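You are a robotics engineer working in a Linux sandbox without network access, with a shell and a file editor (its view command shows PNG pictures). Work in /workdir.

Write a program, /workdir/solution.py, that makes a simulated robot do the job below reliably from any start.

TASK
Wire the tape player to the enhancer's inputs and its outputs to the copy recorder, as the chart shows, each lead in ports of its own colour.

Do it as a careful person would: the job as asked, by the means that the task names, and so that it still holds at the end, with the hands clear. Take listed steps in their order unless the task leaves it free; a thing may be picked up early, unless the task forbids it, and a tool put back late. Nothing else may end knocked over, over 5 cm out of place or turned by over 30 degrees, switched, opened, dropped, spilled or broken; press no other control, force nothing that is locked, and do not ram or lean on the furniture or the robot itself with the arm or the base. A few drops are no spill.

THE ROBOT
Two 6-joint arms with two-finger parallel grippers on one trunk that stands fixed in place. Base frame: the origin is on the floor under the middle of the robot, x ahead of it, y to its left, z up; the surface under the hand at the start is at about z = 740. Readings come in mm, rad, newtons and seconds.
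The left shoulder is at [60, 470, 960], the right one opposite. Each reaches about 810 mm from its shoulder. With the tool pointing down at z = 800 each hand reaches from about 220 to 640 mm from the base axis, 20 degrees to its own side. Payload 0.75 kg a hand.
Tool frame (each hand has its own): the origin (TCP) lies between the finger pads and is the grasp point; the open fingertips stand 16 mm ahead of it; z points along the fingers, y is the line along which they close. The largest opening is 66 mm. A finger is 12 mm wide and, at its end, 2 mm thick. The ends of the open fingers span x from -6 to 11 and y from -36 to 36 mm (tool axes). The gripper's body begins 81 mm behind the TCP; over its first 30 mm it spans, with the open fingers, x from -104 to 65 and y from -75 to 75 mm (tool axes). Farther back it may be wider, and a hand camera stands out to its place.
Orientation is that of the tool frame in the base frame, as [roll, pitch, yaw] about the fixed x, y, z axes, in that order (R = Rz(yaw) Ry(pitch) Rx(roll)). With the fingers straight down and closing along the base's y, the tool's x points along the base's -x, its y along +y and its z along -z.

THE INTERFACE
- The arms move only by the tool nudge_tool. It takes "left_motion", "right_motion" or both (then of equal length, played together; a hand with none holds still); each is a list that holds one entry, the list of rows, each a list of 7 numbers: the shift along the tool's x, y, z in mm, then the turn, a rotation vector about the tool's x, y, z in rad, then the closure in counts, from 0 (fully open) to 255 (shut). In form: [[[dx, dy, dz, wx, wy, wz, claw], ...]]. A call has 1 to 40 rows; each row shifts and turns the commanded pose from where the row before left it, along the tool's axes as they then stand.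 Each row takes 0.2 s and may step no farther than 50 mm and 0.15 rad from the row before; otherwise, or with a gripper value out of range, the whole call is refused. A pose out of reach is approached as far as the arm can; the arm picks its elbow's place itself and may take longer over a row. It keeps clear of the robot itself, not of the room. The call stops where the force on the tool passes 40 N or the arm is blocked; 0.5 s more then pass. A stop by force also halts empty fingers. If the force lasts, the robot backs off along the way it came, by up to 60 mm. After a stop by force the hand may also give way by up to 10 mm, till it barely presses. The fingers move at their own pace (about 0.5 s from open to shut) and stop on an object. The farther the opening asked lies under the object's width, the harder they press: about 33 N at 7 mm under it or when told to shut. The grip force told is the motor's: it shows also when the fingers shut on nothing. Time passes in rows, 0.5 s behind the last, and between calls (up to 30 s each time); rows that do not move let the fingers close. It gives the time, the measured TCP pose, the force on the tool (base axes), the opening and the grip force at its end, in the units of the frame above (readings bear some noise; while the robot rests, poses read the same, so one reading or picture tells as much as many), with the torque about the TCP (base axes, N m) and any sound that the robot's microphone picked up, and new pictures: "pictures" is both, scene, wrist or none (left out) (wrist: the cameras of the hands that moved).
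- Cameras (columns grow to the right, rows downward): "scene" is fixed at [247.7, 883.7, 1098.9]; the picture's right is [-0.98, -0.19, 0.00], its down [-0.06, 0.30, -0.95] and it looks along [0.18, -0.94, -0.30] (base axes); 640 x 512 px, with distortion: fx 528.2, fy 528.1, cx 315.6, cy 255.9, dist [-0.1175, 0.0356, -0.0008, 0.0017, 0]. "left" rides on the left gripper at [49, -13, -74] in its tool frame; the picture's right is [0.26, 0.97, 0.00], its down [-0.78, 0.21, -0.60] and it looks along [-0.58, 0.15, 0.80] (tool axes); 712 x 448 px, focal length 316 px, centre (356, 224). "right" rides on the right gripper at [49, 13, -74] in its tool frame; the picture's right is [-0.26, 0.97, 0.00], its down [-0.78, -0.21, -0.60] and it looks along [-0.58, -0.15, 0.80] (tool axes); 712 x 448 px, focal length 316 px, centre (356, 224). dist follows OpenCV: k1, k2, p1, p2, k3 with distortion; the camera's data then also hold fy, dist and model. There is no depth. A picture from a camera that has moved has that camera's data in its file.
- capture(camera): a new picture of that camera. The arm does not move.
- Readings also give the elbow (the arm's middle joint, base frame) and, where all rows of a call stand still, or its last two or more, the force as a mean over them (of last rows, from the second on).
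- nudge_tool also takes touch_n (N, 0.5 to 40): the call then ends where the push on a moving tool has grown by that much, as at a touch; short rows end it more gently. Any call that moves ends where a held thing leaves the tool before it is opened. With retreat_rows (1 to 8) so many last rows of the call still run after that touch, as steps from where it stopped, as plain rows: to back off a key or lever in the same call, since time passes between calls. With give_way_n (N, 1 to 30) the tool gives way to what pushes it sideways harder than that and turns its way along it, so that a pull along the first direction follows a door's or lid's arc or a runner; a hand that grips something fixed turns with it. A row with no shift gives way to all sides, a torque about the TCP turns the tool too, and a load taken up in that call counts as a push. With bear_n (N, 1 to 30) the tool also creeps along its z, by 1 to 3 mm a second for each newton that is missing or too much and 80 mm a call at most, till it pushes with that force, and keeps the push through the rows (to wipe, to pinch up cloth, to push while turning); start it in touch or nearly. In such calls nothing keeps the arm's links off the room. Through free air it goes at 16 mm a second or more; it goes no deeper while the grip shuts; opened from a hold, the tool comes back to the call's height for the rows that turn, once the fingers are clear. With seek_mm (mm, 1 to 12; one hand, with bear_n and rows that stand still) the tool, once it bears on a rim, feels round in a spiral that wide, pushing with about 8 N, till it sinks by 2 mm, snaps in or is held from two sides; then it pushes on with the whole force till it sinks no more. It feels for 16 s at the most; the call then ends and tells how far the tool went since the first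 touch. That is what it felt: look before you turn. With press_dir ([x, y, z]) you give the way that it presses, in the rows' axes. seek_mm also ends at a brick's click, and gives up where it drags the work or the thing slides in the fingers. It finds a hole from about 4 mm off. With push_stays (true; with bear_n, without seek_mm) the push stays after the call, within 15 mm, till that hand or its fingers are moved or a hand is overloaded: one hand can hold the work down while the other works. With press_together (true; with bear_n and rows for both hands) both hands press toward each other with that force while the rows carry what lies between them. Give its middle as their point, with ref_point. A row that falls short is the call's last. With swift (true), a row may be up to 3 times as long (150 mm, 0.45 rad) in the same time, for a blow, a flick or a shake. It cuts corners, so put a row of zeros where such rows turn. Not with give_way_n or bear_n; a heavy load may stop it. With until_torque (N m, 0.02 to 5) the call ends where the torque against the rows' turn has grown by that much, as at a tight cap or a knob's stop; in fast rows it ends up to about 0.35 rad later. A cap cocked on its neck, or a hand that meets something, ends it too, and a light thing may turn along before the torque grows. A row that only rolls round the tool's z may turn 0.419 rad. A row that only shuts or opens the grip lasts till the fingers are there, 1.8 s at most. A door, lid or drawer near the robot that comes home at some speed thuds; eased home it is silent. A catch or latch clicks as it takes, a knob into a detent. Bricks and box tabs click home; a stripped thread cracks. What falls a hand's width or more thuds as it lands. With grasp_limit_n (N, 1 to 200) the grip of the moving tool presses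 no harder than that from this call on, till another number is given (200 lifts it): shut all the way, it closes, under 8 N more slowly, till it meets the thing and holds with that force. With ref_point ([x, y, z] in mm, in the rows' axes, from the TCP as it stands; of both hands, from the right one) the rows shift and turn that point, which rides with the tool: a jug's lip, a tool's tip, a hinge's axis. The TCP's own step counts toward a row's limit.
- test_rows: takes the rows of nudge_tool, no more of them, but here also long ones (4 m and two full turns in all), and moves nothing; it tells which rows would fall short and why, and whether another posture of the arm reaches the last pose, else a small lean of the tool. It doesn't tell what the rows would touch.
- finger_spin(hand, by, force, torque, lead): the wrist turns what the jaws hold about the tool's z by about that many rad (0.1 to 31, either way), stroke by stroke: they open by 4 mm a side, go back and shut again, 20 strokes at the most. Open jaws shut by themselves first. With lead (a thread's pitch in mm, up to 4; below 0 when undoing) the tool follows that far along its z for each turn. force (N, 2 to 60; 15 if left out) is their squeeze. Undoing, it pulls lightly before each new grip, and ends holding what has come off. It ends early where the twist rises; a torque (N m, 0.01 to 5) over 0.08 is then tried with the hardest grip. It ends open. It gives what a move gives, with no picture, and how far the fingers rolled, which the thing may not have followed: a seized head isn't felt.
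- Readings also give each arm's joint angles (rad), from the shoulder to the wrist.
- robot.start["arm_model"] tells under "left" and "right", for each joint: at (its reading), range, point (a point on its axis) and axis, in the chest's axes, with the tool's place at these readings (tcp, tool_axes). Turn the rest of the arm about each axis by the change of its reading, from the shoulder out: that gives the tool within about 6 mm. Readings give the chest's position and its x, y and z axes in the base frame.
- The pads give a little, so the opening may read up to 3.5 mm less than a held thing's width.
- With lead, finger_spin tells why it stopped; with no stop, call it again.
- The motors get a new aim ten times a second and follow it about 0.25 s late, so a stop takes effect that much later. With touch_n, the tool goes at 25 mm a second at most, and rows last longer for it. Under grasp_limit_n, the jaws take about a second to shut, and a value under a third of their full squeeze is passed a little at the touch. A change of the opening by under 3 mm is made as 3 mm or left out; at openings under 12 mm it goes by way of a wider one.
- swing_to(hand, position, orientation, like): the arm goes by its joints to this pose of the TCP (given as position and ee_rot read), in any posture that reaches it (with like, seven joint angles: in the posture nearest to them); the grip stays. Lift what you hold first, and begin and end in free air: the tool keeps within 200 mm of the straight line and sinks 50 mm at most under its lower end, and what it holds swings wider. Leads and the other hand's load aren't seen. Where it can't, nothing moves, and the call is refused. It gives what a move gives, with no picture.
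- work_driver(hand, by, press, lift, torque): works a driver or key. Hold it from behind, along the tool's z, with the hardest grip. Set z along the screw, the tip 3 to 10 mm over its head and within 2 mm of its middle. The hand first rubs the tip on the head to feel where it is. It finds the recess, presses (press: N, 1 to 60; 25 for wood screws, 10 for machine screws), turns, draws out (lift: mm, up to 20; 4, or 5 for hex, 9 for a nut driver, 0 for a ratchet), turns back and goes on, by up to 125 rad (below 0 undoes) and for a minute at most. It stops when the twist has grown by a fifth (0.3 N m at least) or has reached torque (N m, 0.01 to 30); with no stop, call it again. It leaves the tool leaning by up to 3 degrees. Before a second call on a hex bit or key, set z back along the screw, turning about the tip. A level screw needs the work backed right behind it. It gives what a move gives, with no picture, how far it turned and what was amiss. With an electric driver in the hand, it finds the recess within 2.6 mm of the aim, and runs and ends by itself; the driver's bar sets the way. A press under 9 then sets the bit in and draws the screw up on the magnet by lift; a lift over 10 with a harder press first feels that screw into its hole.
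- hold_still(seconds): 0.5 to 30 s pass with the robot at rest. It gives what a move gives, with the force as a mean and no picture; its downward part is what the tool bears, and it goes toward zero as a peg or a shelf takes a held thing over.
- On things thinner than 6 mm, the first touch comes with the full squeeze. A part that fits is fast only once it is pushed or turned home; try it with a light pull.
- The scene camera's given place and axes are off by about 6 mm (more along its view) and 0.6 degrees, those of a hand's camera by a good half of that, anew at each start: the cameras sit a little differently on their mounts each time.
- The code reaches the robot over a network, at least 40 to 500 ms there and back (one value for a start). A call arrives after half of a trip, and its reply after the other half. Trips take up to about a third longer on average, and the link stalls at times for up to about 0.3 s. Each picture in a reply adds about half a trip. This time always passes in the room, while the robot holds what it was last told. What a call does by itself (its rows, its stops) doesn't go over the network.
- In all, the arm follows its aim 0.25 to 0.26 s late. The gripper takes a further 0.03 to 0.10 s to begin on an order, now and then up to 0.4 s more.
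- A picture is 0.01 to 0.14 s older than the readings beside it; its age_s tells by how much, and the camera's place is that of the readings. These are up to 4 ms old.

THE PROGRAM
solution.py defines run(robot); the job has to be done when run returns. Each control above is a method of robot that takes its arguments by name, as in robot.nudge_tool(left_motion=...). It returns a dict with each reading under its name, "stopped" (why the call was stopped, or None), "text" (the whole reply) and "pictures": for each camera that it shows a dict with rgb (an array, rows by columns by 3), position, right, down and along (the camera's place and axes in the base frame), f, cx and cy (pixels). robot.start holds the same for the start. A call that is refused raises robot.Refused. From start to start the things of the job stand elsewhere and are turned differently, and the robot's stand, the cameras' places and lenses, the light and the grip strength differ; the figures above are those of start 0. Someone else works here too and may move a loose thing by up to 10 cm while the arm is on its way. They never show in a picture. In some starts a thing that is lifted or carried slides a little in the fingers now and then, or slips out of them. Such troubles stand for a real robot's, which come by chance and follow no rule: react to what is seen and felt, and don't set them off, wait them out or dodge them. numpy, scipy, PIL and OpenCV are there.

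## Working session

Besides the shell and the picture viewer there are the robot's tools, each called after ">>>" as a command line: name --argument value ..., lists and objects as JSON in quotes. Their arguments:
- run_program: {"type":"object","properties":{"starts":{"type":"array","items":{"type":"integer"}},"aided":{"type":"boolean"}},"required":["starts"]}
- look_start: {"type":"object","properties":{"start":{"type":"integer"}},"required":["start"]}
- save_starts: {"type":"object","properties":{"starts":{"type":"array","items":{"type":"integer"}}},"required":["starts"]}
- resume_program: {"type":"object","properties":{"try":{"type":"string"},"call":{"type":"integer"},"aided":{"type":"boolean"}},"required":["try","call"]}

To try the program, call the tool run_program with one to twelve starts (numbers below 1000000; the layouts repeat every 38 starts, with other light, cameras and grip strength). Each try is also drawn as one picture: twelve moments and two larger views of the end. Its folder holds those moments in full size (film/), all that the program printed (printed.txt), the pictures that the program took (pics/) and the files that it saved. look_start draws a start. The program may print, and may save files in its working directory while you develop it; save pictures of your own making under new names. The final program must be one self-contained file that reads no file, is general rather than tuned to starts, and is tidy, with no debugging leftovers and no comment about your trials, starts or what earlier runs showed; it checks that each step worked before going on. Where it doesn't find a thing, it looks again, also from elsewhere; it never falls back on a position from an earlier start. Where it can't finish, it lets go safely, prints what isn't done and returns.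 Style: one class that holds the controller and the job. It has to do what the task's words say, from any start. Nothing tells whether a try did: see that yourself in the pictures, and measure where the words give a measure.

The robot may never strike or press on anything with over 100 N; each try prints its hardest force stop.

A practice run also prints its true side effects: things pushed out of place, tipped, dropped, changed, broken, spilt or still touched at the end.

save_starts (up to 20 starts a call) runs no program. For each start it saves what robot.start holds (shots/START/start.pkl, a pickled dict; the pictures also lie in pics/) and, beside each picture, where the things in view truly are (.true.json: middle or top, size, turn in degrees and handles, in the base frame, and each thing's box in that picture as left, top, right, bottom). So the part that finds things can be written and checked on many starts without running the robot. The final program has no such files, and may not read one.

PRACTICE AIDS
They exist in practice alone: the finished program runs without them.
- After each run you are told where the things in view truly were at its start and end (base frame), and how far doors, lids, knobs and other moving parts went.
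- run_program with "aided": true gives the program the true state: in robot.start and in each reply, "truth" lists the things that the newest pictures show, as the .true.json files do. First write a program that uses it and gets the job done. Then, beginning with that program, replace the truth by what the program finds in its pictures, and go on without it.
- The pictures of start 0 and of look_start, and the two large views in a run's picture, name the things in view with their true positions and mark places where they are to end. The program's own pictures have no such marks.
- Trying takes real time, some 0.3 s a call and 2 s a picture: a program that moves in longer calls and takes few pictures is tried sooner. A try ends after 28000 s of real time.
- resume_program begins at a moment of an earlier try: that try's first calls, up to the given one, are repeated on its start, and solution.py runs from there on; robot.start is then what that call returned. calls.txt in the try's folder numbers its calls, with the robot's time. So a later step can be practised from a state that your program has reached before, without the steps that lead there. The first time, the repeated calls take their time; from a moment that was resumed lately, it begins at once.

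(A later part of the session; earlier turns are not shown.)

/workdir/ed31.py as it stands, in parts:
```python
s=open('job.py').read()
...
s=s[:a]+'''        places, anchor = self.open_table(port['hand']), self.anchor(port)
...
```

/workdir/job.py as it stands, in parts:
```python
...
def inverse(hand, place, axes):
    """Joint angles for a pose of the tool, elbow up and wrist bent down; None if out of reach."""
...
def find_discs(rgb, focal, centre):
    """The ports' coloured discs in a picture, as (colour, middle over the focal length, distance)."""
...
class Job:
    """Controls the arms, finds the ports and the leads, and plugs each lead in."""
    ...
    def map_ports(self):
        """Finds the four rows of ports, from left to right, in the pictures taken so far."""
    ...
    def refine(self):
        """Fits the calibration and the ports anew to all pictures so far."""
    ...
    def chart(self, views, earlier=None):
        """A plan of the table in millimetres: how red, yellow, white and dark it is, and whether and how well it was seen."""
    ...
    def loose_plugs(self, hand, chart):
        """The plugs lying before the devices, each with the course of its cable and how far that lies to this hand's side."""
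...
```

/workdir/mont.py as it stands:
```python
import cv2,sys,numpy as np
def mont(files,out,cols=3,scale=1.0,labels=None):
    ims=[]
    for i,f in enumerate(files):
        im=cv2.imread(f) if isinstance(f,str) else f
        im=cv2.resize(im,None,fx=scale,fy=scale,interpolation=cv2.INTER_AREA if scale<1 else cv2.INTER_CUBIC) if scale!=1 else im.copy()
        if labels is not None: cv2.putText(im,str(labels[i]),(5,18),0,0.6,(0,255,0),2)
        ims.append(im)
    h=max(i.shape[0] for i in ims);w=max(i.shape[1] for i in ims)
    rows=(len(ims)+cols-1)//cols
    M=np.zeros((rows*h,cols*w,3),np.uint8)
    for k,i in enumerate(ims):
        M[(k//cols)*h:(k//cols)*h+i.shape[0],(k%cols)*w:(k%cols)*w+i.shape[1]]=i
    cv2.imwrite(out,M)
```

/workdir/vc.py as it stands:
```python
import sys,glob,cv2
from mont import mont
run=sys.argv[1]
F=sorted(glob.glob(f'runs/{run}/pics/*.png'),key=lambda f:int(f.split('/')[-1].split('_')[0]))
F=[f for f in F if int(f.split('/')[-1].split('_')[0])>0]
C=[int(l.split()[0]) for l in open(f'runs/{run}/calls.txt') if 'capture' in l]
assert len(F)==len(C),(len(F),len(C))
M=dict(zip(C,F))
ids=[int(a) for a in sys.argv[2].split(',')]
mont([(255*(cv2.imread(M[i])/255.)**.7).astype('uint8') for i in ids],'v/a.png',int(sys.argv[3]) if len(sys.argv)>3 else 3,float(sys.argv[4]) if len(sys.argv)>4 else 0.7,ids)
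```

>>> run_program --starts '[138,139,140,141,142,143,144,145,146,147,148,149]'

```text
start 138: the program ran to its end; ended at 943 s after 563 calls; force stops 0; side effects: none; picture: runs/052_start138/film.png
truly, at the start (base frame, mm): red lead middle [239.0, 308.0, 742.0]; red plug middle [209.0, 479.0, 746.0], turned 175.0 degrees; red plug middle [256.0, 134.0, 746.0], turned 171.0 degrees; yellow lead middle [257.0, 205.0, 743.0]; yellow plug middle [312.0, 370.0, 746.0], turned 151.0 degrees; yellow plug middle [210.0, 37.0, 746.0], turned 156.0 degrees; white lead middle [345.0, 219.0, 742.0]; white plug middle [354.0, 392.0, 746.0], turned 156.0 degrees; white plug middle [319.0, 46.0, 746.0], turned 166.0 degrees; white lead middle [244.0, -225.0, 742.0]; white plug middle [229.0, -50.0, 746.0], turned 14.0 degrees; white plug middle [244.0, -398.0, 746.0], turned 15.0 degrees; red lead middle [314.0, -214.0, 744.0]; red plug middle [325.0, -40.0, 746.0], turned 6.0 degrees; red plug middle [288.0, -385.0, 746.0], turned 167.0 degrees; yellow lead middle [362.0, -248.0, 743.0]
truly, at the end (base frame, mm): red lead middle [414.0, 154.0, 812.0]; red plug middle [437.0, 265.0, 790.0], turned 89.0 degrees; red plug middle [441.0, 48.0, 801.0], turned 175.0 degrees; yellow lead middle [409.0, 217.0, 794.0]; yellow plug middle [437.0, 355.0, 790.0], turned 90.0 degrees; yellow plug middle [441.0, 93.0, 801.0], turned 172.0 degrees; white lead middle [417.0, 211.0, 816.0]; white plug middle [437.0, 310.0, 790.0], turned 89.0 degrees; white plug middle [441.0, 138.0, 801.0], turned 179.0 degrees; white lead middle [398.0, -212.0, 802.0]; white plug middle [441.0, -102.0, 801.0], turned 13.0 degrees; white plug middle [418.0, -333.0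, 790.0], turned 94.0 degrees; red lead middle [410.0, -152.0, 812.0]; red plug middle [441.0, -57.0, 801.0], turned 8.0 degrees; red plug middle [425.0, -244.0, 790.0], turned 88.0 degrees; yellow lead middle [404.0, -147.0, 807.0]

start 139: the program ran to its end; ended at 1108 s after 630 calls; force stops 0; side effects: none; picture: runs/052_start139/film.png
truly, at the start (base frame, mm): red lead middle [305.0, 213.0, 742.0]; red plug middle [304.0, 386.0, 746.0], turned 165.0 degrees; red plug middle [292.0, 39.0, 746.0], turned 166.0 degrees; yellow lead middle [435.0, 219.0, 745.0]; yellow plug middle [426.0, 389.0, 746.0], turned 177.0 degrees; yellow plug middle [431.0, 52.0, 746.0], turned 175.0 degrees; white lead middle [483.0, 150.0, 743.0]; white plug middle [486.0, 319.0, 747.0], turned -171.0 degrees; white plug middle [463.0, -22.0, 746.0], turned 167.0 degrees; white lead middle [332.0, -209.0, 743.0]; white plug middle [301.0, -36.0, 746.0], turned 35.0 degrees; white plug middle [346.0, -381.0, 746.0], turned 10.0 degrees; red lead middle [407.0, -275.0, 743.0]; red plug middle [382.0, -102.0, 746.0], turned 16.0 degrees; red plug middle [417.0, -448.0, 746.0], turned 19.0 degrees; yellow lead middle [430.0, -212.0, 748.0]
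truly, at the end (base frame, mm): red lead middle [518.0, 101.0, 816.0]; red plug middle [561.0, -11.0, 801.0], turned 180.0 degrees; yellow lead middle [524.0, 168.0, 801.0]; yellow plug middle [565.0, 34.0, 801.0], turned 135.0 degrees; white lead middle [524.0, 163.0, 797.0]; white plug middle [569.0, 79.0, 801.0], turned -174.0 degrees; white lead middle [500.0, -268.0, 798.0]; white plug middle [547.0, -160.0, 801.0], turned -6.0 degrees; white plug middle [516.0, -387.0, 790.0], turned 84.0 degrees; red lead middle [517.0, -211.0, 816.0]; red plug middle [551.0, -115.0, 801.0], turned -53.0 degrees; red plug middle [526.0, -298.0, 790.0], turned 84.0 degrees; yellow lead middle [531.0, -217.0, 810.0]; yellow plug middle [555.0, -71.0, 801.0], turned -9.0 degrees; yellow plug middle [521.0, -342.0, 790.0], turned 85.0 degrees; copy recorder middle [641.0, -356.0, 792.0], turned -96.0 degrees

start 140: the program ran to its end; ended at 893 s after 540 calls; force stops 0; side effects: none; picture: runs/052_start140/film.png
truly, at the start (base frame, mm): red lead middle [281.0, 167.0, 742.0]; red plug middle [286.0, 340.0, 746.0], turned 162.0 degrees; red plug middle [262.0, -7.0, 746.0], turned 164.0 degrees; yellow lead middle [366.0, 189.0, 743.0]; yellow plug middle [360.0, 361.0, 746.0], turned 1.0 degrees; yellow plug middle [363.0, 14.0, 746.0], turned 173.0 degrees; white lead middle [410.0, 210.0, 743.0]; white plug middle [402.0, 382.0, 746.0], turned 166.0 degrees; white plug middle [402.0, 35.0, 746.0], turned 27.0 degrees; white lead middle [244.0, -276.0, 742.0]; white plug middle [235.0, -102.0, 746.0], turned 12.0 degrees; white plug middle [240.0, -450.0, 746.0], turned 13.0 degrees; red lead middle [361.0, -272.0, 742.0]; red plug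 middle [368.0, -97.0, 746.0], turned 8.0 degrees; red plug middle [342.0, -444.0, 746.0], turned 8.0 degrees; yellow lead middle [425.0, -252.0, 742.0]
truly, at the end (base frame, mm): red lead middle [467.0, 106.0, 812.0]; red plug middle [465.0, 216.0, 790.0], turned 89.0 degrees; red plug middle [514.0, -13.0, 801.0], turned -154.0 degrees; yellow lead middle [458.0, 164.0, 803.0]; yellow plug middle [515.0, 32.0, 801.0], turned 174.0 degrees; white lead middle [465.0, 161.0, 804.0]; white plug middle [465.0, 261.0, 790.0], turned 90.0 degrees; white plug middle [516.0, 77.0, 801.0], turned 176.0 degrees; white lead middle [463.0, -272.0, 814.0]; white plug middle [511.0, -163.0, 801.0], turned -4.0 degrees; white plug middle [474.0, -385.0, 790.0], turned 89.0 degrees; red lead middle [468.0, -206.0, 810.0]; red plug middle [512.0, -118.0, 801.0], turned -11.0 degrees; red plug middle [476.0, -295.0, 790.0], turned 89.0 degrees; yellow lead middle [464.0, -204.0, 808.0]; yellow plug middle [513.0, -73.0, 801.0], turned 3.0 degrees

start 141: the program ran to its end; ended at 1288 s after 637 calls; force stops 0; side effects: none; picture: runs/052_start141/film.png
truly, at the start (base frame, mm): red lead middle [238.0, 270.0, 742.0]; red plug middle [218.0, 442.0, 746.0], turned 170.0 degrees; red plug middle [245.0, 95.0, 746.0], turned 173.0 degrees; yellow lead middle [234.0, 222.0, 745.0]; yellow plug middle [263.0, 389.0, 747.0], turned 178.0 degrees; white lead middle [382.0, 278.0, 742.0]; white plug middle [348.0, 448.0, 746.0], turned 171.0 degrees; white plug middle [400.0, 104.0, 746.0], turned -180.0 degrees; white lead middle [231.0, -241.0, 742.0]; white plug middle [255.0, -68.0, 746.0], turned 1.0 degrees; white plug middle [193.0, -410.0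, 746.0], turned 2.0 degrees; red lead middle [287.0, -249.0, 742.0]; red plug middle [314.0, -76.0, 746.0], turned 1.0 degrees; red plug middle [248.0, -418.0, 746.0], turned 1.0 degrees; yellow lead middle [387.0, -224.0, 742.0]; yellow plug middle [367.0, -50.0, 746.0], turned 19.0 degrees
truly, at the end (base frame, mm): red lead middle [432.0, 154.0, 819.0]; red plug middle [431.0, 263.0, 790.0], turned 90.0 degrees; red plug middle [492.0, 33.0, 801.0], turned -84.0 degrees; yellow lead middle [432.0, 214.0, 802.0]; yellow plug middle [430.0, 353.0, 790.0], turned 91.0 degrees; yellow plug middle [490.0, 78.0, 801.0], turned 174.0 degrees; white lead middle [441.0, 212.0, 807.0]; white plug middle [431.0, 308.0, 790.0], turned 90.0 degrees; white plug middle [488.0, 123.0, 801.0], turned -164.0 degrees; white lead middle [433.0, -222.0, 817.0]; white plug middle [498.0, -117.0, 801.0], turned 6.0 degrees; white plug middle [425.0, -339.0, 790.0], turned -97.0 degrees; red lead middle [435.0, -160.0, 813.0]; red plug middle [496.0, -72.0, 801.0], turned -5.0 degrees; red plug middle [431.0, -249.0, 790.0], turned 92.0 degrees; yellow lead middle [432.0, -157.0, 809.0]

start 142: the program ran to its end; ended at 976 s after 590 calls; force stops 0; side effects: none; picture: runs/052_start142/film.png
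truly, at the start (base frame, mm): red lead middle [343.0, 198.0, 742.0]; red plug middle [320.0, 370.0, 746.0], turned 172.0 degrees; red plug middle [352.0, 24.0, 746.0], turned 174.0 degrees; yellow lead middle [410.0, 199.0, 742.0]; yellow plug middle [392.0, 371.0, 746.0], turned 168.0 degrees; yellow plug middle [412.0, 24.0, 746.0], turned 173.0 degrees; white lead middle [535.0, 215.0, 742.0]; white plug middle [545.0, 387.0, 746.0], turned 157.0 degrees; white plug middle [508.0, 41.0, 746.0], turned 165.0 degrees; white lead middle [309.0, -336.0, 742.0]; white plug middle [283.0, -163.0, 746.0], turned 18.0 degrees; white plug middle [322.0, -509.0, 746.0], turned 19.0 degrees; red lead middle [414.0, -343.0, 742.0]; red plug middle [418.0, -168.0, 746.0], turned 9.0 degrees; red plug middle [398.0, -515.0, 746.0], turned 9.0 degrees; yellow lead middle [480.0, -260.0, 742.0]
truly, at the end (base frame, mm): red lead middle [536.0, 51.0, 811.0]; red plug middle [537.0, 165.0, 790.0], turned 94.0 degrees; red plug middle [585.0, -59.0, 801.0], turned 150.0 degrees; yellow lead middle [529.0, 117.0, 808.0]; yellow plug middle [537.0, 255.0, 790.0], turned 89.0 degrees; yellow plug middle [586.0, -14.0, 801.0], turned 179.0 degrees; white lead middle [527.0, 165.0, 801.0]; white plug middle [537.0, 210.0, 790.0], turned 95.0 degrees; white plug middle [588.0, 31.0, 801.0], turned -177.0 degrees; white lead middle [513.0, -310.0, 811.0]; white plug middle [580.0, -210.0, 801.0], turned -16.0 degrees; white plug middle [516.0, -422.0, 790.0], turned 84.0 degrees; red lead middle [526.0, -249.0, 810.0]; red plug middle [581.0, -165.0, 801.0], turned -11.0 degrees; red plug middle [524.0, -333.0, 790.0], turned 85.0 degrees; yellow lead middle [522.0, -246.0, 806.0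]

start 143: the program ran to its end; ended at 1101 s after 630 calls; force stops 0; side effects: none; picture: runs/052_start143/film.png
truly, at the start (base frame, mm): red lead middle [302.0, 157.0, 742.0]; red plug middle [302.0, 330.0, 746.0], turned 165.0 degrees; red plug middle [288.0, -17.0, 746.0], turned 166.0 degrees; yellow lead middle [391.0, 101.0, 742.0]; yellow plug middle [365.0, 272.0, 746.0], turned 171.0 degrees; yellow plug middle [403.0, -74.0, 746.0], turned 176.0 degrees; white lead middle [524.0, 216.0, 742.0]; white plug middle [575.0, 390.0, 746.0], turned 124.0 degrees; white plug middle [507.0, 49.0, 746.0], turned 157.0 degrees; white lead middle [468.0, -211.0, 744.0]; white plug middle [492.0, -21.0, 746.0], turned 71.0 degrees; white plug middle [364.0, -345.0, 747.0], turned -112.0 degrees; red lead middle [372.0, -252.0, 744.0]; red plug middle [366.0, -78.0, 746.0], turned 1.0 degrees; red plug middle [364.0, -424.0, 746.0], turned -1.0 degrees; yellow lead middle [455.0, -312.0, 744.0]
truly, at the end (base frame, mm): red lead middle [522.0, 24.0, 802.0]; red plug middle [531.0, 155.0, 790.0], turned 91.0 degrees; red plug middle [608.0, -57.0, 801.0], turned 173.0 degrees; yellow lead middle [536.0, 114.0, 804.0]; yellow plug middle [530.0, 246.0, 790.0], turned 91.0 degrees; yellow plug middle [610.0, -11.0, 801.0], turned 151.0 degrees; white lead middle [544.0, 111.0, 803.0]; white plug middle [530.0, 201.0, 790.0], turned 89.0 degrees; white plug middle [612.0, 34.0, 801.0], turned 176.0 degrees; white lead middle [527.0, -310.0, 813.0]; white plug middle [601.0, -206.0, 801.0], turned -9.0 degrees; white plug middle [524.0, -423.0, 790.0], turned 91.0 degrees; red lead middle [530.0, -247.0, 805.0]; red plug middle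 [603.0, -161.0, 801.0], turned -18.0 degrees; red plug middle [523.0, -333.0, 790.0], turned 91.0 degrees; yellow lead middle [532.0, -246.0, 815.0]

start 144: the program ran to its end; ended at 1310 s after 652 calls; force stops 0; side effects: none; picture: runs/052_start144/film.png
truly, at the start (base frame, mm): red lead middle [260.0, 103.0, 742.0]; red plug middle [279.0, 275.0, 746.0], turned 158.0 degrees; red plug middle [226.0, -69.0, 746.0], turned 159.0 degrees; yellow lead middle [326.0, 177.0, 742.0]; yellow plug middle [304.0, 344.0, 746.0], turned 138.0 degrees; yellow plug middle [294.0, -3.0, 746.0], turned 166.0 degrees; white lead middle [451.0, 112.0, 742.0]; white plug middle [426.0, 285.0, 746.0], turned 99.0 degrees; white plug middle [472.0, -60.0, 746.0], turned 180.0 degrees; white lead middle [280.0, -294.0, 742.0]; white plug middle [261.0, -120.0, 746.0], turned 15.0 degrees; white plug middle [284.0, -467.0, 746.0], turned 16.0 degrees; red lead middle [403.0, -247.0, 742.0]; red plug middle [352.0, -80.0, 746.0], turned 28.0 degrees; red plug middle [441.0, -416.0, 746.0], turned 27.0 degrees; yellow lead middle [446.0, -175.0, 744.0]
truly, at the end (base frame, mm): red lead middle [469.0, 93.0, 809.0]; red plug middle [464.0, 205.0, 790.0], turned 92.0 degrees; red plug middle [533.0, -10.0, 801.0], turned -178.0 degrees; yellow lead middle [470.0, 166.0, 801.0]; yellow plug middle [460.0, 295.0, 790.0], turned 92.0 degrees; yellow plug middle [533.0, 35.0, 801.0], turned 179.0 degrees; white lead middle [481.0, 162.0, 808.0]; white plug middle [462.0, 250.0, 790.0], turned 92.0 degrees; white plug middle [533.0, 80.0, 801.0], turned -168.0 degrees; white lead middle [484.0, -271.0, 810.0]; white plug middle [533.0, -160.0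, 801.0], turned -2.0 degrees; white plug middle [487.0, -385.0, 790.0], turned 90.0 degrees; red lead middle [482.0, -205.0, 802.0]; red plug middle [533.0, -115.0, 801.0], turned -3.0 degrees; red plug middle [487.0, -295.0, 790.0], turned 90.0 degrees; yellow lead middle [476.0, -223.0, 803.0]

start 145: the program ran to its end; ended at 1217 s after 635 calls; force stops 0; side effects: none; picture: runs/052_start145/film.png
truly, at the start (base frame, mm): red lead middle [248.0, -27.0, 743.0]; red plug middle [238.0, 145.0, 746.0], turned -177.0 degrees; red plug middle [235.0, -202.0, 746.0], turned 167.0 degrees; yellow lead middle [314.0, 62.0, 744.0]; yellow plug middle [350.0, 231.0, 746.0], turned 153.0 degrees; yellow plug middle [267.0, -104.0, 746.0], turned 167.0 degrees; white lead middle [426.0, 100.0, 742.0]; white plug middle [392.0, 270.0, 746.0], turned 170.0 degrees; white plug middle [444.0, -74.0, 746.0], turned 180.0 degrees; white lead middle [322.0, -263.0, 746.0]; white plug middle [374.0, -99.0, 746.0], turned -13.0 degrees; white plug middle [268.0, -430.0, 746.0], turned -1.0 degrees; red lead middle [361.0, -352.0, 742.0]; red plug middle [363.0, -177.0, 746.0], turned 10.0 degrees; red plug middle [345.0, -524.0, 746.0], turned 9.0 degrees; yellow lead middle [437.0, -364.0, 742.0]
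truly, at the end (base frame, mm): red lead middle [472.0, -5.0, 815.0]; red plug middle [476.0, 103.0, 790.0], turned -88.0 degrees; red plug middle [523.0, -111.0, 801.0], turned 152.0 degrees; yellow lead middle [455.0, 69.0, 802.0]; yellow plug middle [477.0, 193.0, 790.0], turned 89.0 degrees; yellow plug middle [522.0, -66.0, 801.0], turned -42.0 degrees; white lead middle [465.0, 71.0, 794.0]; white plug middle [477.0, 148.0, 790.0], turned 88.0 degrees; white plug middle [521.0, -21.0, 801.0], turned 176.0 degrees; white lead middle [460.0, -360.0, 801.0]; white plug middle [527.0, -261.0, 801.0], turned -15.0 degrees; white plug middle [472.0, -473.0, 790.0], turned 88.0 degrees; red lead middle [476.0, -303.0, 809.0]; red plug middle [526.0, -216.0, 801.0], turned -11.0 degrees; red plug middle [477.0, -383.0, 790.0], turned 88.0 degrees; yellow lead middle [472.0, -298.0, 807.0]

start 146: the program ran to its end; ended at 1119 s after 568 calls; force stops 0; side effects: none; picture: runs/052_start146/film.png
truly, at the start (base frame, mm): red lead middle [314.0, 144.0, 742.0]; red plug middle [327.0, 317.0, 746.0], turned 160.0 degrees; red plug middle [286.0, -28.0, 746.0], turned 162.0 degrees; yellow lead middle [377.0, 125.0, 742.0]; yellow plug middle [386.0, 298.0, 746.0], turned 159.0 degrees; yellow plug middle [353.0, -49.0, 746.0], turned 164.0 degrees; white lead middle [449.0, 110.0, 742.0]; white plug middle [451.0, 283.0, 746.0], turned 159.0 degrees; white plug middle [431.0, -64.0, 746.0], turned 168.0 degrees; white lead middle [309.0, -344.0, 742.0]; white plug middle [295.0, -169.0, 746.0], turned 14.0 degrees; white plug middle [309.0, -517.0, 746.0], turned 15.0 degrees; red lead middle [393.0, -223.0, 742.0]; red plug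 middle [392.0, -48.0, 746.0], turned 11.0 degrees; red plug middle [381.0, -396.0, 746.0], turned 10.0 degrees; yellow lead middle [471.0, -282.0, 742.0]
truly, at the end (base frame, mm): red lead middle [523.0, 52.0, 811.0]; red plug middle [527.0, 171.0, 790.0], turned 86.0 degrees; red plug middle [567.0, -63.0, 801.0], turned 149.0 degrees; yellow lead middle [517.0, 120.0, 808.0]; yellow plug middle [566.0, -18.0, 801.0], turned 179.0 degrees; white lead middle [527.0, 113.0, 817.0]; white plug middle [527.0, 216.0, 790.0], turned 86.0 degrees; white plug middle [565.0, 27.0, 801.0], turned 177.0 degrees; white lead middle [526.0, -323.0, 812.0]; white plug middle [569.0, -213.0, 801.0], turned -13.0 degrees; white plug middle [537.0, -435.0, 790.0], turned 90.0 degrees; red lead middle [526.0, -258.0, 810.0]; red plug middle [569.0, -168.0, 801.0], turned -10.0 degrees; red plug middle [537.0, -345.0, 790.0], turned 91.0 degrees; yellow lead middle [523.0, -256.0, 807.0]; yellow plug middle [568.0, -123.0, 801.0], turned -9.0 degrees

start 147: the program ran to its end; ended at 896 s after 534 calls; force stops 0; side effects: none; picture: runs/052_start147/film.png
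truly, at the start (base frame, mm): red lead middle [319.0, 146.0, 742.0]; red plug middle [323.0, 319.0, 746.0], turned 163.0 degrees; red plug middle [300.0, -28.0, 746.0], turned 165.0 degrees; yellow lead middle [437.0, 158.0, 743.0]; yellow plug middle [518.0, 325.0, 746.0], turned 153.0 degrees; yellow plug middle [412.0, -6.0, 746.0], turned 155.0 degrees; white lead middle [442.0, 213.0, 742.0]; white plug middle [414.0, 384.0, 746.0], turned 168.0 degrees; white plug middle [453.0, 38.0, 746.0], turned 178.0 degrees; white lead middle [334.0, -264.0, 742.0]; white plug middle [351.0, -90.0, 746.0], turned 3.0 degrees; white plug middle [304.0, -435.0, 746.0], turned 4.0 degrees; red lead middle [406.0, -257.0, 743.0]; red plug middle [403.0, -83.0, 746.0], turned 12.0 degrees; red plug middle [398.0, -430.0, 746.0], turned 172.0 degrees; yellow lead middle [452.0, -287.0, 743.0]
truly, at the end (base frame, mm): red lead middle [534.0, 98.0, 813.0]; red plug middle [537.0, 215.0, 790.0], turned 88.0 degrees; red plug middle [583.0, -14.0, 801.0], turned 165.0 degrees; yellow lead middle [518.0, 162.0, 811.0]; yellow plug middle [536.0, 305.0, 790.0], turned 90.0 degrees; yellow plug middle [582.0, 31.0, 801.0], turned -49.0 degrees; white lead middle [532.0, 170.0, 805.0]; white plug middle [537.0, 260.0, 790.0], turned 89.0 degrees; white plug middle [580.0, 76.0, 801.0], turned -178.0 degrees; white lead middle [536.0, -274.0, 819.0]; white plug middle [588.0, -164.0, 801.0], turned -7.0 degrees; white plug middle [537.0, -385.0, 790.0], turned 90.0 degrees; red lead middle [546.0, -188.0, 822.0]; red plug middle [587.0, -119.0, 801.0], turned -11.0 degrees; red plug middle [537.0, -294.0, 790.0], turned 87.0 degrees; yellow lead middle [518.0, -230.0, 813.0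]

start 148: the program ran to its end; ended at 1121 s after 639 calls; force stops 0; side effects: none; picture: runs/052_start148/film.png
truly, at the start (base frame, mm): red lead middle [272.0, 238.0, 743.0]; red plug middle [289.0, 408.0, 746.0], turned 155.0 degrees; red plug middle [246.0, 67.0, 747.0], turned -80.0 degrees; yellow lead middle [299.0, 156.0, 744.0]; yellow plug middle [339.0, 335.0, 746.0], turned 163.0 degrees; yellow plug middle [255.0, -23.0, 746.0], turned 153.0 degrees; white lead middle [387.0, 189.0, 742.0]; white plug middle [370.0, 361.0, 746.0], turned 162.0 degrees; white plug middle [387.0, 13.0, 746.0], turned 174.0 degrees; white lead middle [301.0, -201.0, 744.0]; white plug middle [310.0, -15.0, 746.0], turned -8.0 degrees; white plug middle [248.0, -358.0, 747.0], turned -26.0 degrees; red lead middle [283.0, -258.0, 742.0]; red plug middle [319.0, -87.0, 746.0], turned -1.0 degrees; red plug middle [236.0, -425.0, 746.0], turned -2.0 degrees; yellow lead middle [388.0, -277.0, 742.0]
truly, at the end (base frame, mm): red lead middle [465.0, 128.0, 784.0]; red plug middle [476.0, 214.0, 790.0], turned 88.0 degrees; red plug middle [484.0, 50.0, 761.0], turned 170.0 degrees; yellow lead middle [470.0, 181.0, 799.0]; yellow plug middle [469.0, 303.0, 790.0], turned 94.0 degrees; yellow plug middle [531.0, 39.0, 801.0], turned -25.0 degrees; white lead middle [472.0, 161.0, 798.0]; white plug middle [472.0, 259.0, 790.0], turned 94.0 degrees; white plug middle [532.0, 84.0, 801.0], turned 166.0 degrees; white lead middle [475.0, -267.0, 794.0]; white plug middle [526.0, -156.0, 801.0], turned -33.0 degrees; white plug middle [475.0, -376.0, 790.0], turned 86.0 degrees; red lead middle [477.0, -195.0, 806.0]; red plug middle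 [527.0, -111.0, 801.0], turned -14.0 degrees; red plug middle [481.0, -286.0, 790.0], turned 86.0 degrees; yellow lead middle [473.0, -199.0, 804.0]
Not done: the red port of the enhancer's inputs is empty.

start 149: the program ran to its end; ended at 931 s after 523 calls; force stops 0; side effects: none; picture: runs/052_start149/film.png
truly, at the start (base frame, mm): red lead middle [266.0, 251.0, 742.0]; red plug middle [270.0, 424.0, 746.0], turned 163.0 degrees; red plug middle [248.0, 77.0, 746.0], turned 165.0 degrees; yellow lead middle [348.0, 227.0, 743.0]; yellow plug middle [320.0, 395.0, 746.0], turned 177.0 degrees; yellow plug middle [361.0, 54.0, 746.0], turned -179.0 degrees; white lead middle [350.0, 204.0, 744.0]; white plug middle [375.0, 376.0, 746.0], turned 171.0 degrees; white plug middle [311.0, 33.0, 746.0], turned 158.0 degrees; white lead middle [264.0, -202.0, 742.0]; white plug middle [247.0, -28.0, 746.0], turned 15.0 degrees; white plug middle [268.0, -376.0, 746.0], turned 16.0 degrees; red lead middle [341.0, -250.0, 742.0]; red plug middle [330.0, -75.0, 746.0], turned 14.0 degrees; red plug middle [339.0, -423.0, 746.0], turned 13.0 degrees; yellow lead middle [401.0, -202.0, 742.0]
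truly, at the end (base frame, mm): red lead middle [475.0, 145.0, 812.0]; red plug middle [487.0, 265.0, 790.0], turned 89.0 degrees; red plug middle [517.0, 31.0, 801.0], turned 173.0 degrees; yellow lead middle [469.0, 216.0, 806.0]; yellow plug middle [487.0, 355.0, 790.0], turned 90.0 degrees; yellow plug middle [507.0, 75.0, 801.0], turned 173.0 degrees; white lead middle [476.0, 206.0, 806.0]; white plug middle [487.0, 310.0, 790.0], turned 89.0 degrees; white plug middle [497.0, 118.0, 801.0], turned -171.0 degrees; white lead middle [480.0, -219.0, 817.0]; white plug middle [551.0, -116.0, 801.0], turned 2.0 degrees; white plug middle [466.0, -336.0, 790.0], turned 85.0 degrees; red lead middle [477.0, -159.0, 812.0]; red plug middle [540.0, -72.0, 801.0], turned -2.0 degrees; red plug middle [473.0, -246.0, 790.0], turned 87.0 degrees; yellow lead middle [471.0, -156.0, 809.0]
```

```bash
cd /workdir; awk '{printf "%s%s ", $1,substr($4,1,1)} END{print ""}' runs/052_start148/calls.txt | tr ' ' '\n' | grep c | tr -d c | awk '$1>330' | tr '\n' ' '
```

```text
334 336 338 340 342 344 347 349 351 353 355 357 367 369 387 389 391 393 395 397 406 408 422 424 426 428 430 432 441 443 458 460 462 464 466 468 477 479 492 494 496 498 500 502 511 513 523 536 538 540 542 544 546 548 550 552 554 556 558 560 562 564 566 568 570 572 574 576 578 580 582 584 586 588 590 592 594 596 598 600 602 604 606 608 610 612 614 616 618 620 622 624 626 628 630 632 634 636 638 
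```

View /workdir/runs/052_start148/film.png

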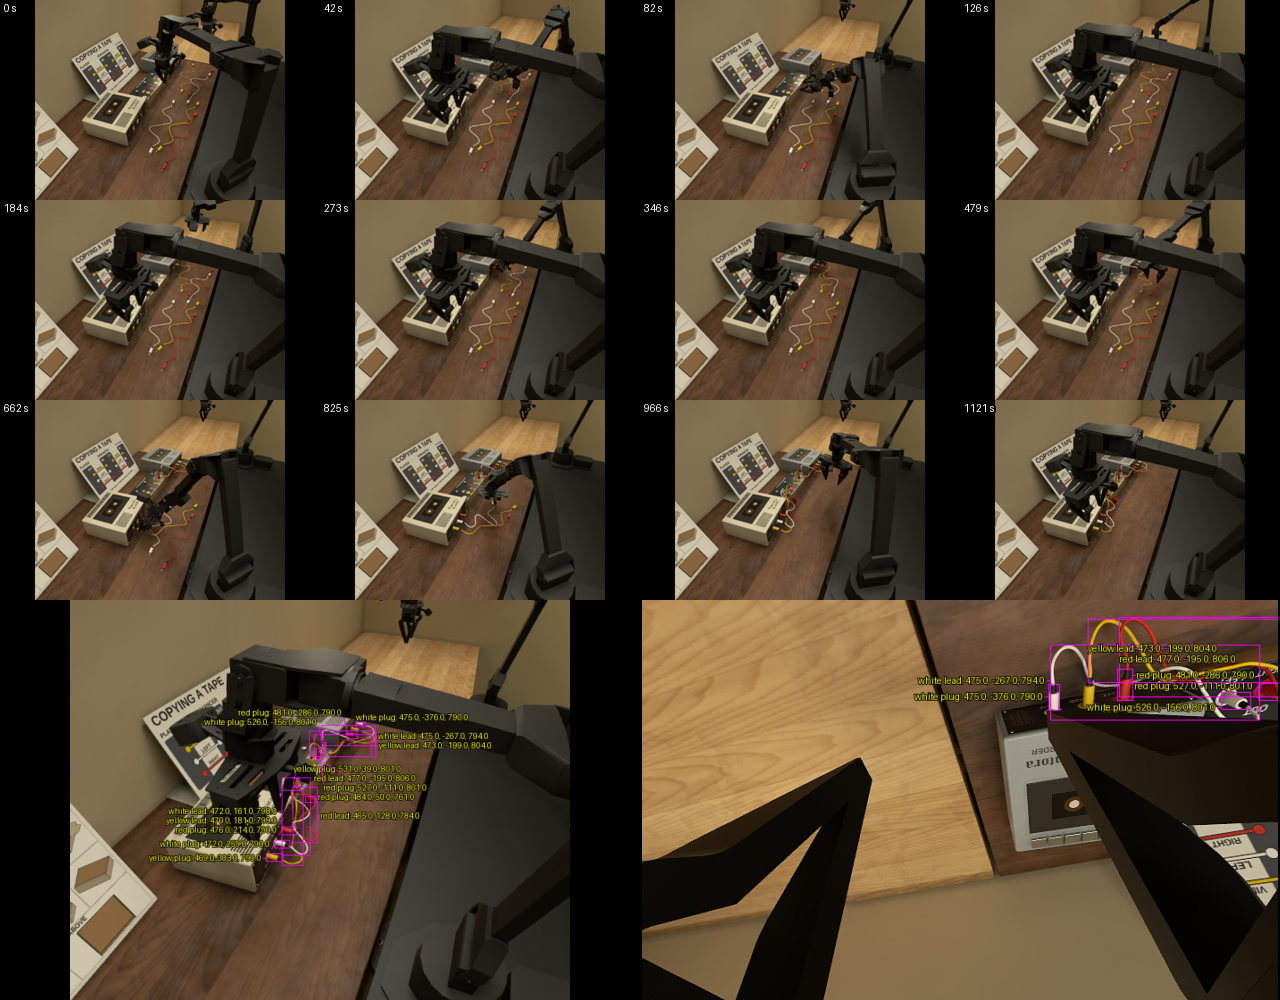

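```bash
cd /workdir && python3 vc.py 052_start148 460,462,468,479,494,496,502,511,513,536,538,548 3 0.72
```

```text
(no output)
```

View /workdir/v/a.png

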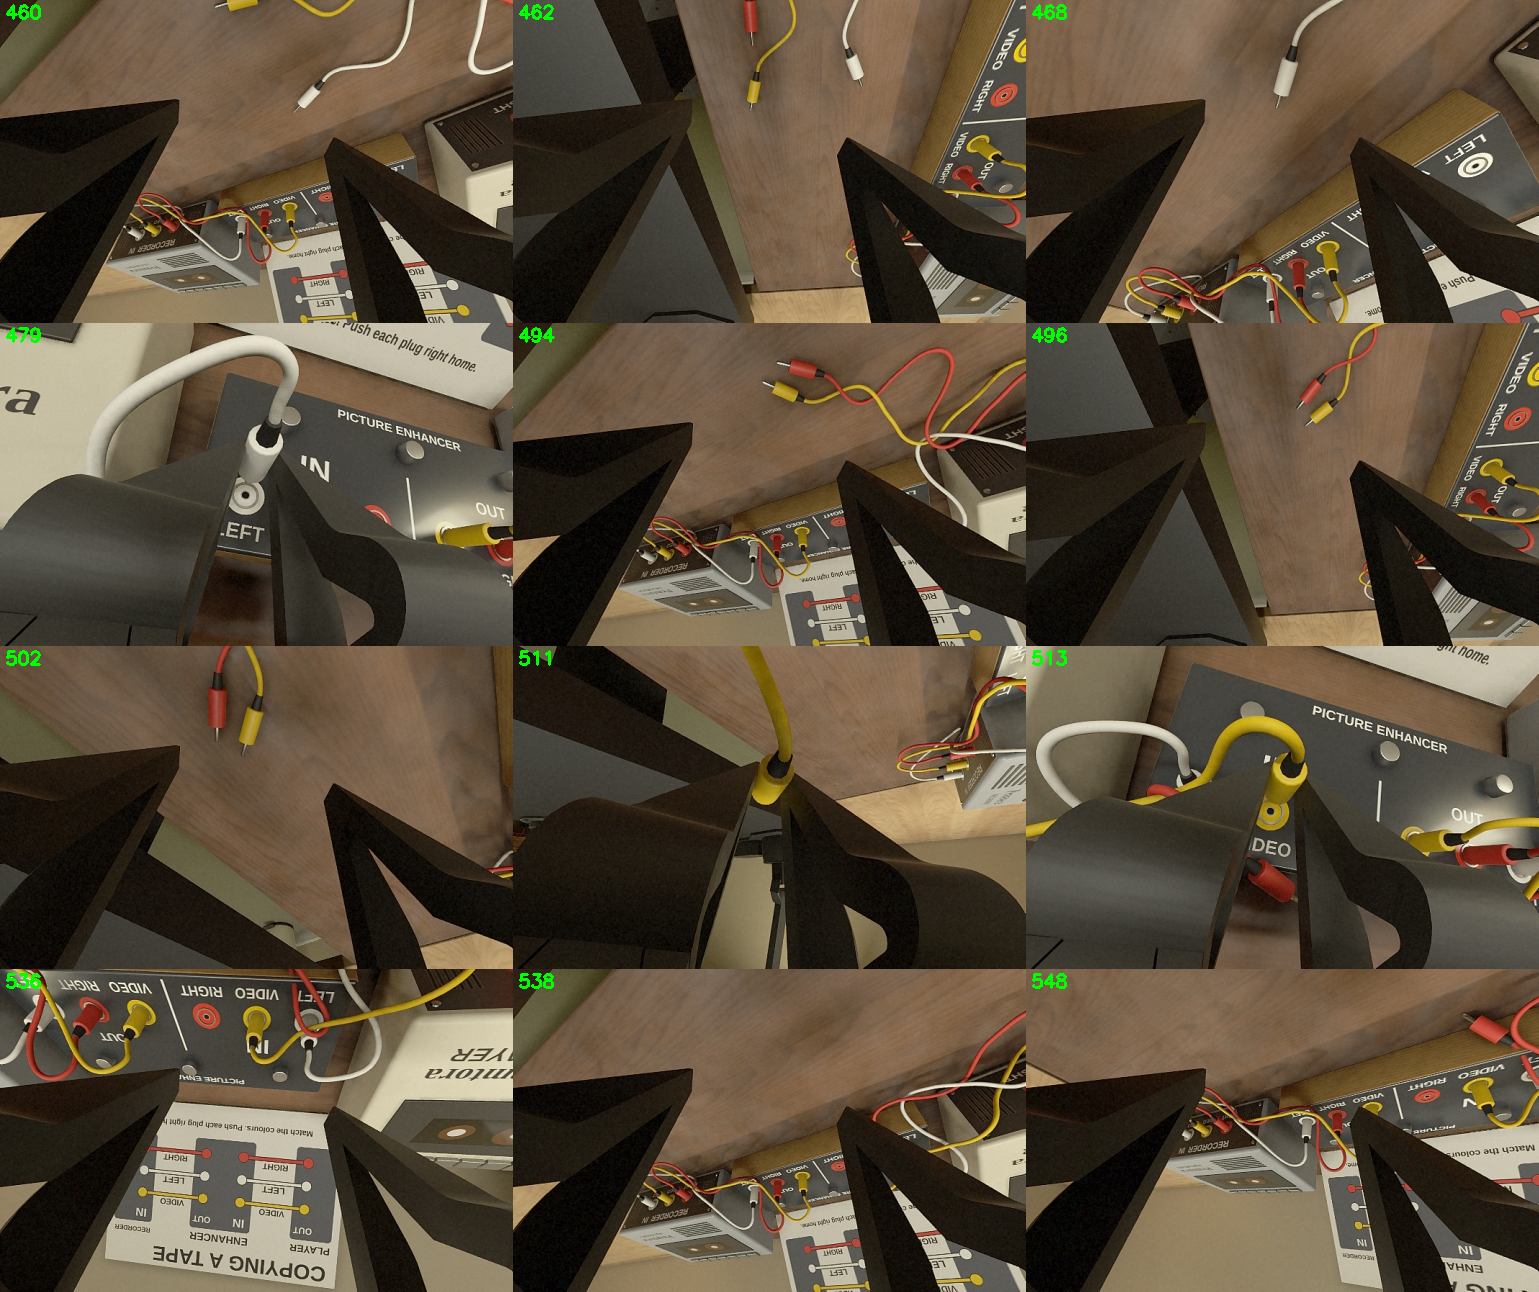

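>>> save_starts --starts '[126,127,128,129,130,131,132,133,134,135,137,138,139,140,141,142,143,144,145,146]'

```text
shots/126: start.pkl, pics/000_scene.true.json, pics/000_right.true.json, pics/000_left.true.json
shots/127: start.pkl, pics/000_scene.true.json, pics/000_right.true.json, pics/000_left.true.json
shots/128: start.pkl, pics/000_scene.true.json, pics/000_right.true.json, pics/000_left.true.json
shots/129: start.pkl, pics/000_scene.true.json, pics/000_right.true.json, pics/000_left.true.json
shots/130: start.pkl, pics/000_scene.true.json, pics/000_right.true.json, pics/000_left.true.json
shots/131: start.pkl, pics/000_scene.true.json, pics/000_right.true.json, pics/000_left.true.json
shots/132: start.pkl, pics/000_scene.true.json, pics/000_right.true.json, pics/000_left.true.json
shots/133: start.pkl, pics/000_scene.true.json, pics/000_right.true.json, pics/000_left.true.json
shots/134: start.pkl, pics/000_scene.true.json, pics/000_right.true.json, pics/000_left.true.json
shots/135: start.pkl, pics/000_scene.true.json, pics/000_right.true.json, pics/000_left.true.json
shots/137: start.pkl, pics/000_scene.true.json, pics/000_right.true.json, pics/000_left.true.json
shots/138: start.pkl, pics/000_scene.true.json, pics/000_right.true.json, pics/000_left.true.json
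shots/139: start.pkl, pics/000_scene.true.json, pics/000_right.true.json, pics/000_left.true.json
shots/140: start.pkl, pics/000_scene.true.json, pics/000_right.true.json, pics/000_left.true.json
shots/141: start.pkl, pics/000_scene.true.json, pics/000_right.true.json, pics/000_left.true.json
shots/142: start.pkl, pics/000_scene.true.json, pics/000_right.true.json, pics/000_left.true.json
shots/143: start.pkl, pics/000_scene.true.json, pics/000_right.true.json, pics/000_left.true.json
shots/144: start.pkl, pics/000_scene.true.json, pics/000_right.true.json, pics/000_left.true.json
shots/145: start.pkl, pics/000_scene.true.json, pics/000_right.true.json, pics/000_left.true.json
shots/146: start.pkl, pics/000_scene.true.json, pics/000_right.true.json, pics/000_left.true.json
```

>>> save_starts --starts '[147,148,149,114,115,116,117,118,119,120,121,122,123,124,125]'

```text
shots/147: start.pkl, pics/000_scene.true.json, pics/000_right.true.json, pics/000_left.true.json
shots/148: start.pkl, pics/000_scene.true.json, pics/000_right.true.json, pics/000_left.true.json
shots/149: start.pkl, pics/000_scene.true.json, pics/000_right.true.json, pics/000_left.true.json
shots/114: start.pkl, pics/000_scene.true.json, pics/000_right.true.json, pics/000_left.true.json
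shots/115: start.pkl, pics/000_scene.true.json, pics/000_right.true.json, pics/000_left.true.json
shots/116: start.pkl, pics/000_scene.true.json, pics/000_right.true.json, pics/000_left.true.json
shots/117: start.pkl, pics/000_scene.true.json, pics/000_right.true.json, pics/000_left.true.json
shots/118: start.pkl, pics/000_scene.true.json, pics/000_right.true.json, pics/000_left.true.json
shots/119: start.pkl, pics/000_scene.true.json, pics/000_right.true.json, pics/000_left.true.json
shots/120: start.pkl, pics/000_scene.true.json, pics/000_right.true.json, pics/000_left.true.json
shots/121: start.pkl, pics/000_scene.true.json, pics/000_right.true.json, pics/000_left.true.json
shots/122: start.pkl, pics/000_scene.true.json, pics/000_right.true.json, pics/000_left.true.json
shots/123: start.pkl, pics/000_scene.true.json, pics/000_right.true.json, pics/000_left.true.json
shots/124: start.pkl, pics/000_scene.true.json, pics/000_right.true.json, pics/000_left.true.json
shots/125: start.pkl, pics/000_scene.true.json, pics/000_right.true.json, pics/000_left.true.json
```

```bash
cd /workdir && nproc; free -g | head -2; f=$(ls runs/052_start148/pics/*left.json | sed -n 20p); cat $f | head -c 900; ls -d runs/02[6-9]_* | tr '\n' ' '
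```

```text
2
               total        used        free      shared  buff/cache   available
Mem:               3           0           3           0           0           3
{"position": [372.6, 366.2, 1114.3], "right": [0.9704, 0.21, 0.1193], "down": [0.1945, -0.9723, 0.1296], "along": [0.1432, -0.1025, -0.9843], "f": 315.6, "cx": 356.0, "cy": 224.0, "age_s": 0.049}runs/026_start49 runs/026_start52 runs/026_start53 runs/026_start55 runs/026_start56 runs/026_start57 runs/026_start58 runs/026_start59 runs/026_start60 runs/026_start77 runs/026_start78 runs/026_start88 runs/027_start49 runs/027_start52 runs/027_start58 runs/027_start60 runs/027_start61 runs/027_start62 runs/027_start63 runs/027_start64 runs/027_start65 runs/027_start66 runs/027_start67 runs/027_start68 runs/028_start60 runs/028_start61 runs/028_start65 runs/028_start67 runs/028_start69 runs/028_start70 runs/028_start71 runs/028_start72 runs/028_start73 runs/028_start74 runs/028_start75 runs/028_start85 runs/029_start60 runs/029_start76 runs/029_start79 runs/029_start80 runs/029_start81 runs/029_start82 runs/029_start83 runs/029_start84 runs/029_start86 runs/029_start89 runs/029_start91 runs/029_start92 
```

```bash
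cd /workdir && mkdir -p cache && cat > pure.py <<'E'
import pickle,sys,glob,json,os,numpy as np,cv2
import job; from job import *
cv2.setNumThreads(1)
np.set_printoptions(precision=1,suppress=True,linewidth=200,legacy='1.25')
job.log=lambda *a: None
class R: pass
def load(run):
    r=R(); r.start=pickle.load(open(f"shots/{run.split('start')[1]}/start.pkl",'rb')); j=Job(r)
    F=sorted(glob.glob(f'runs/{run}/pics/*.png'),key=lambda f:int(f.split('/')[-1].split('_')[0]))
    F=[f for f in F if int(f.split('/')[-1].split('_')[0])>0]
    C=[int(l.split()[0]) for l in open(f'runs/{run}/calls.txt') if 'capture' in l]
    V=[]
    for c,f in zip(C,F):
        d=json.load(open(f[:-3]+'json')); hand=f.split('_')[-1][:-4]
        off,tu=j.given_mount[hand]; A=np.array([d['right'],d['down'],d['along']]).T
        ax=A@np.linalg.inv(tu); u,_,vt=np.linalg.svd(ax); ax=u@vt
        q=inverse(hand,np.array(d['position'])-ax@off,ax)
        V.append(dict(call=c,file=f,hand=hand,reading=q,opening=66.,focal=d['f'],centre=np.array([d['cx'],d['cy']]),z=d['position'][2],along=np.array(d['along'])))
    return j,V
def fill(v,discs=False):
    v=dict(v,rgb=cv2.imread(v['file'])[...,::-1].copy())
    if discs: v['discs']=find_discs(v['rgb'],v['focal'],v['centre'])
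    return v
def calibrate(j,V,run):
    p=f'cache/{run}_cal.pkl'
    if not os.path.exists(p):
        j.views+=[fill(v,True) for v in V[:6]]
        if not j.map_ports():
            j.views+=[fill(v,True) for v in V[6:14]]; assert j.map_ports()
        j.refine(); n=len(j.views)-2
        for a,b in ((n,n+7),(n+7,n+18),(n+18,n+22)):
            j.views+=[fill(v,True) for v in V[a:b] if v['reading'] is not None and v['call']<56]; j.refine()
        pickle.dump((j.error,[[{k:v for k,v in p.items() if k!='seen'} for p in r] for r in j.rows]),open(p,'wb'))
    j.error,j.rows=pickle.load(open(p,'rb')); j.ports=sum(j.rows,[]); j.views=[]
    for p in j.ports: p['tries']=[]
def sweeps(V):
    for i in range(len(V)-3):
        if V[i]['call']>54 and abs(V[i]['z']-990)<22 and abs(V[i+1]['z']-1025)<22 and V[i+1]['along'][2]<-.7 and V[i+2]['z']>1075 and V[i+2]['call']-V[i]['call']<=6:
            yield [v for v in V[i:i+4] if v['reading'] is not None and (v['z']>1075 or v['call']<=V[i+1]['call'])]
if __name__=='__main__':
    for run in sys.argv[1:]:
        run=run.split('/')[-1]
        j,V=load(run); calibrate(j,V,run); out=[]
        for S in sweeps(V):
            ch=j.chart([fill(v) for v in S]); hand=S[0]['hand']
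            plugs=j.loose_plugs(hand,ch)
            np.savez_compressed(f"cache/{run}_{S[0]['call']}.npz",c=np.uint8(ch[...,:5]*255+.5))
            out.append(dict(call=S[0]['call'],hand=hand,plugs=plugs))
        pickle.dump(out,open(f'cache/{run}.pkl','wb')); print(run,len(out),flush=True)
E
export OMP_NUM_THREADS=1 OPENBLAS_NUM_THREADS=1; time (python3 pure.py runs/052_start148 & python3 pure.py runs/046_start136; wait)
(python3 pure.py $(ls -d runs/052_* | grep -v 148) $(ls -d runs/030_* | head -6) > c1.txt 2>&1 &) ; (python3 pure.py $(ls -d runs/046_* | grep -v 136) $(ls -d runs/030_* | tail -6) > c2.txt 2>&1 &)
```

```text
052_start148 19
046_start136 31
real	1m32.913s
user	2m27.026s
sys	0m7.110s
```

```bash
cd /workdir && cat > t36.py <<'E'
from pure import *
from mont import mont
def getchart(run,call): return np.load(f'cache/{run}_{call}.npz')['c'].astype(np.float32)/255
def draw(ch,plugs,y0,y1,k=2):
    im=np.uint8(255*np.clip(ch[...,0:1]*[0,0,1]+ch[...,1:2]*[0,1,1]+ch[...,2:3]*[1,1,1]+0.25*ch[...,4:5],0,1))
    im=cv2.resize(im[60:480,y0+700:y1+700],None,fx=k,fy=k)
    for p in plugs:
        for q in np.vstack([p['place'][:2],p['cable']]):
            cv2.circle(im,(int((q[1]-y0+.5)*k),int((q[0]-180+.5)*k)),1,{'red':(255,0,0),'yellow':(0,160,0),'white':(255,0,255)}[p['colour']],-1)
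    return im
if __name__=='__main__':
    ims=[];names=[]
    for a in sys.argv[1:]:
        run,call=a.split('@'); S=next(s for s in pickle.load(open(f'cache/{run}.pkl','rb')) if s['call']==int(call))
        ims.append(draw(getchart(run,call),S['plugs'],*((-150,300) if S['hand']=='left' else (-450,0)))); names.append(a)
        print(a,[(p['colour'][0],p['place'][:2],len(p['cable'])) for p in S['plugs']])
    mont(ims,'v/a.png',2 if len(ims)<5 else 3,0.9 if len(ims)<5 else 0.6,names)
E
python3 -c "
import pickle
for r in ('052_start148','046_start136'): print([(s['call'],s['hand'][0]) for s in pickle.load(open(f'cache/{r}.pkl','rb'))])"
python3 t36.py 052_start148@460 052_start148@494 046_start136@463 046_start136@500
```

```text
[(65, 'r'), (105, 'r'), (129, 'r'), (166, 'r'), (205, 'r'), (228, 'r'), (263, 'r'), (298, 'r'), (349, 'l'), (389, 'l'), (424, 'l'), (460, 'l'), (494, 'l'), (538, 'l'), (552, 'l'), (566, 'l'), (590, 'l'), (604, 'l'), (618, 'l')]
[(61, 'r'), (84, 'r'), (121, 'r'), (157, 'r'), (206, 'r'), (243, 'r'), (279, 'r'), (329, 'l'), (354, 'l'), (390, 'l'), (426, 'l'), (463, 'l'), (500, 'l'), (536, 'l'), (556, 'l'), (576, 'l'), (596, 'l'), (617, 'l'), (637, 'l'), (658, 'l'), (679, 'l'), (700, 'l'), (720, 'l'), (748, 'l'), (768, 'l'), (788, 'l'), (810, 'l'), (830, 'l'), (852, 'l'), (873, 'l'), (893, 'l')]
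052_start148@460 [('r', array([274.4,  89.9]), 81), ('w', array([387.8,  29.9]), 50), ('y', array([266.6,  13.6]), 81)]
052_start148@494 [('r', array([323.5,  36.9]), 55), ('y', array([336. ,  10.9]), 81)]
046_start136@463 [('r', array([354.6,  59.2]), 68), ('y', array([296.3, -35.9]), 81), ('w', array([456.9,  -5.9]), 51)]
046_start136@500 [('y', array([334.2, -17.1]), 81), ('r', array([396.3,  -6.7]), 51)]
```

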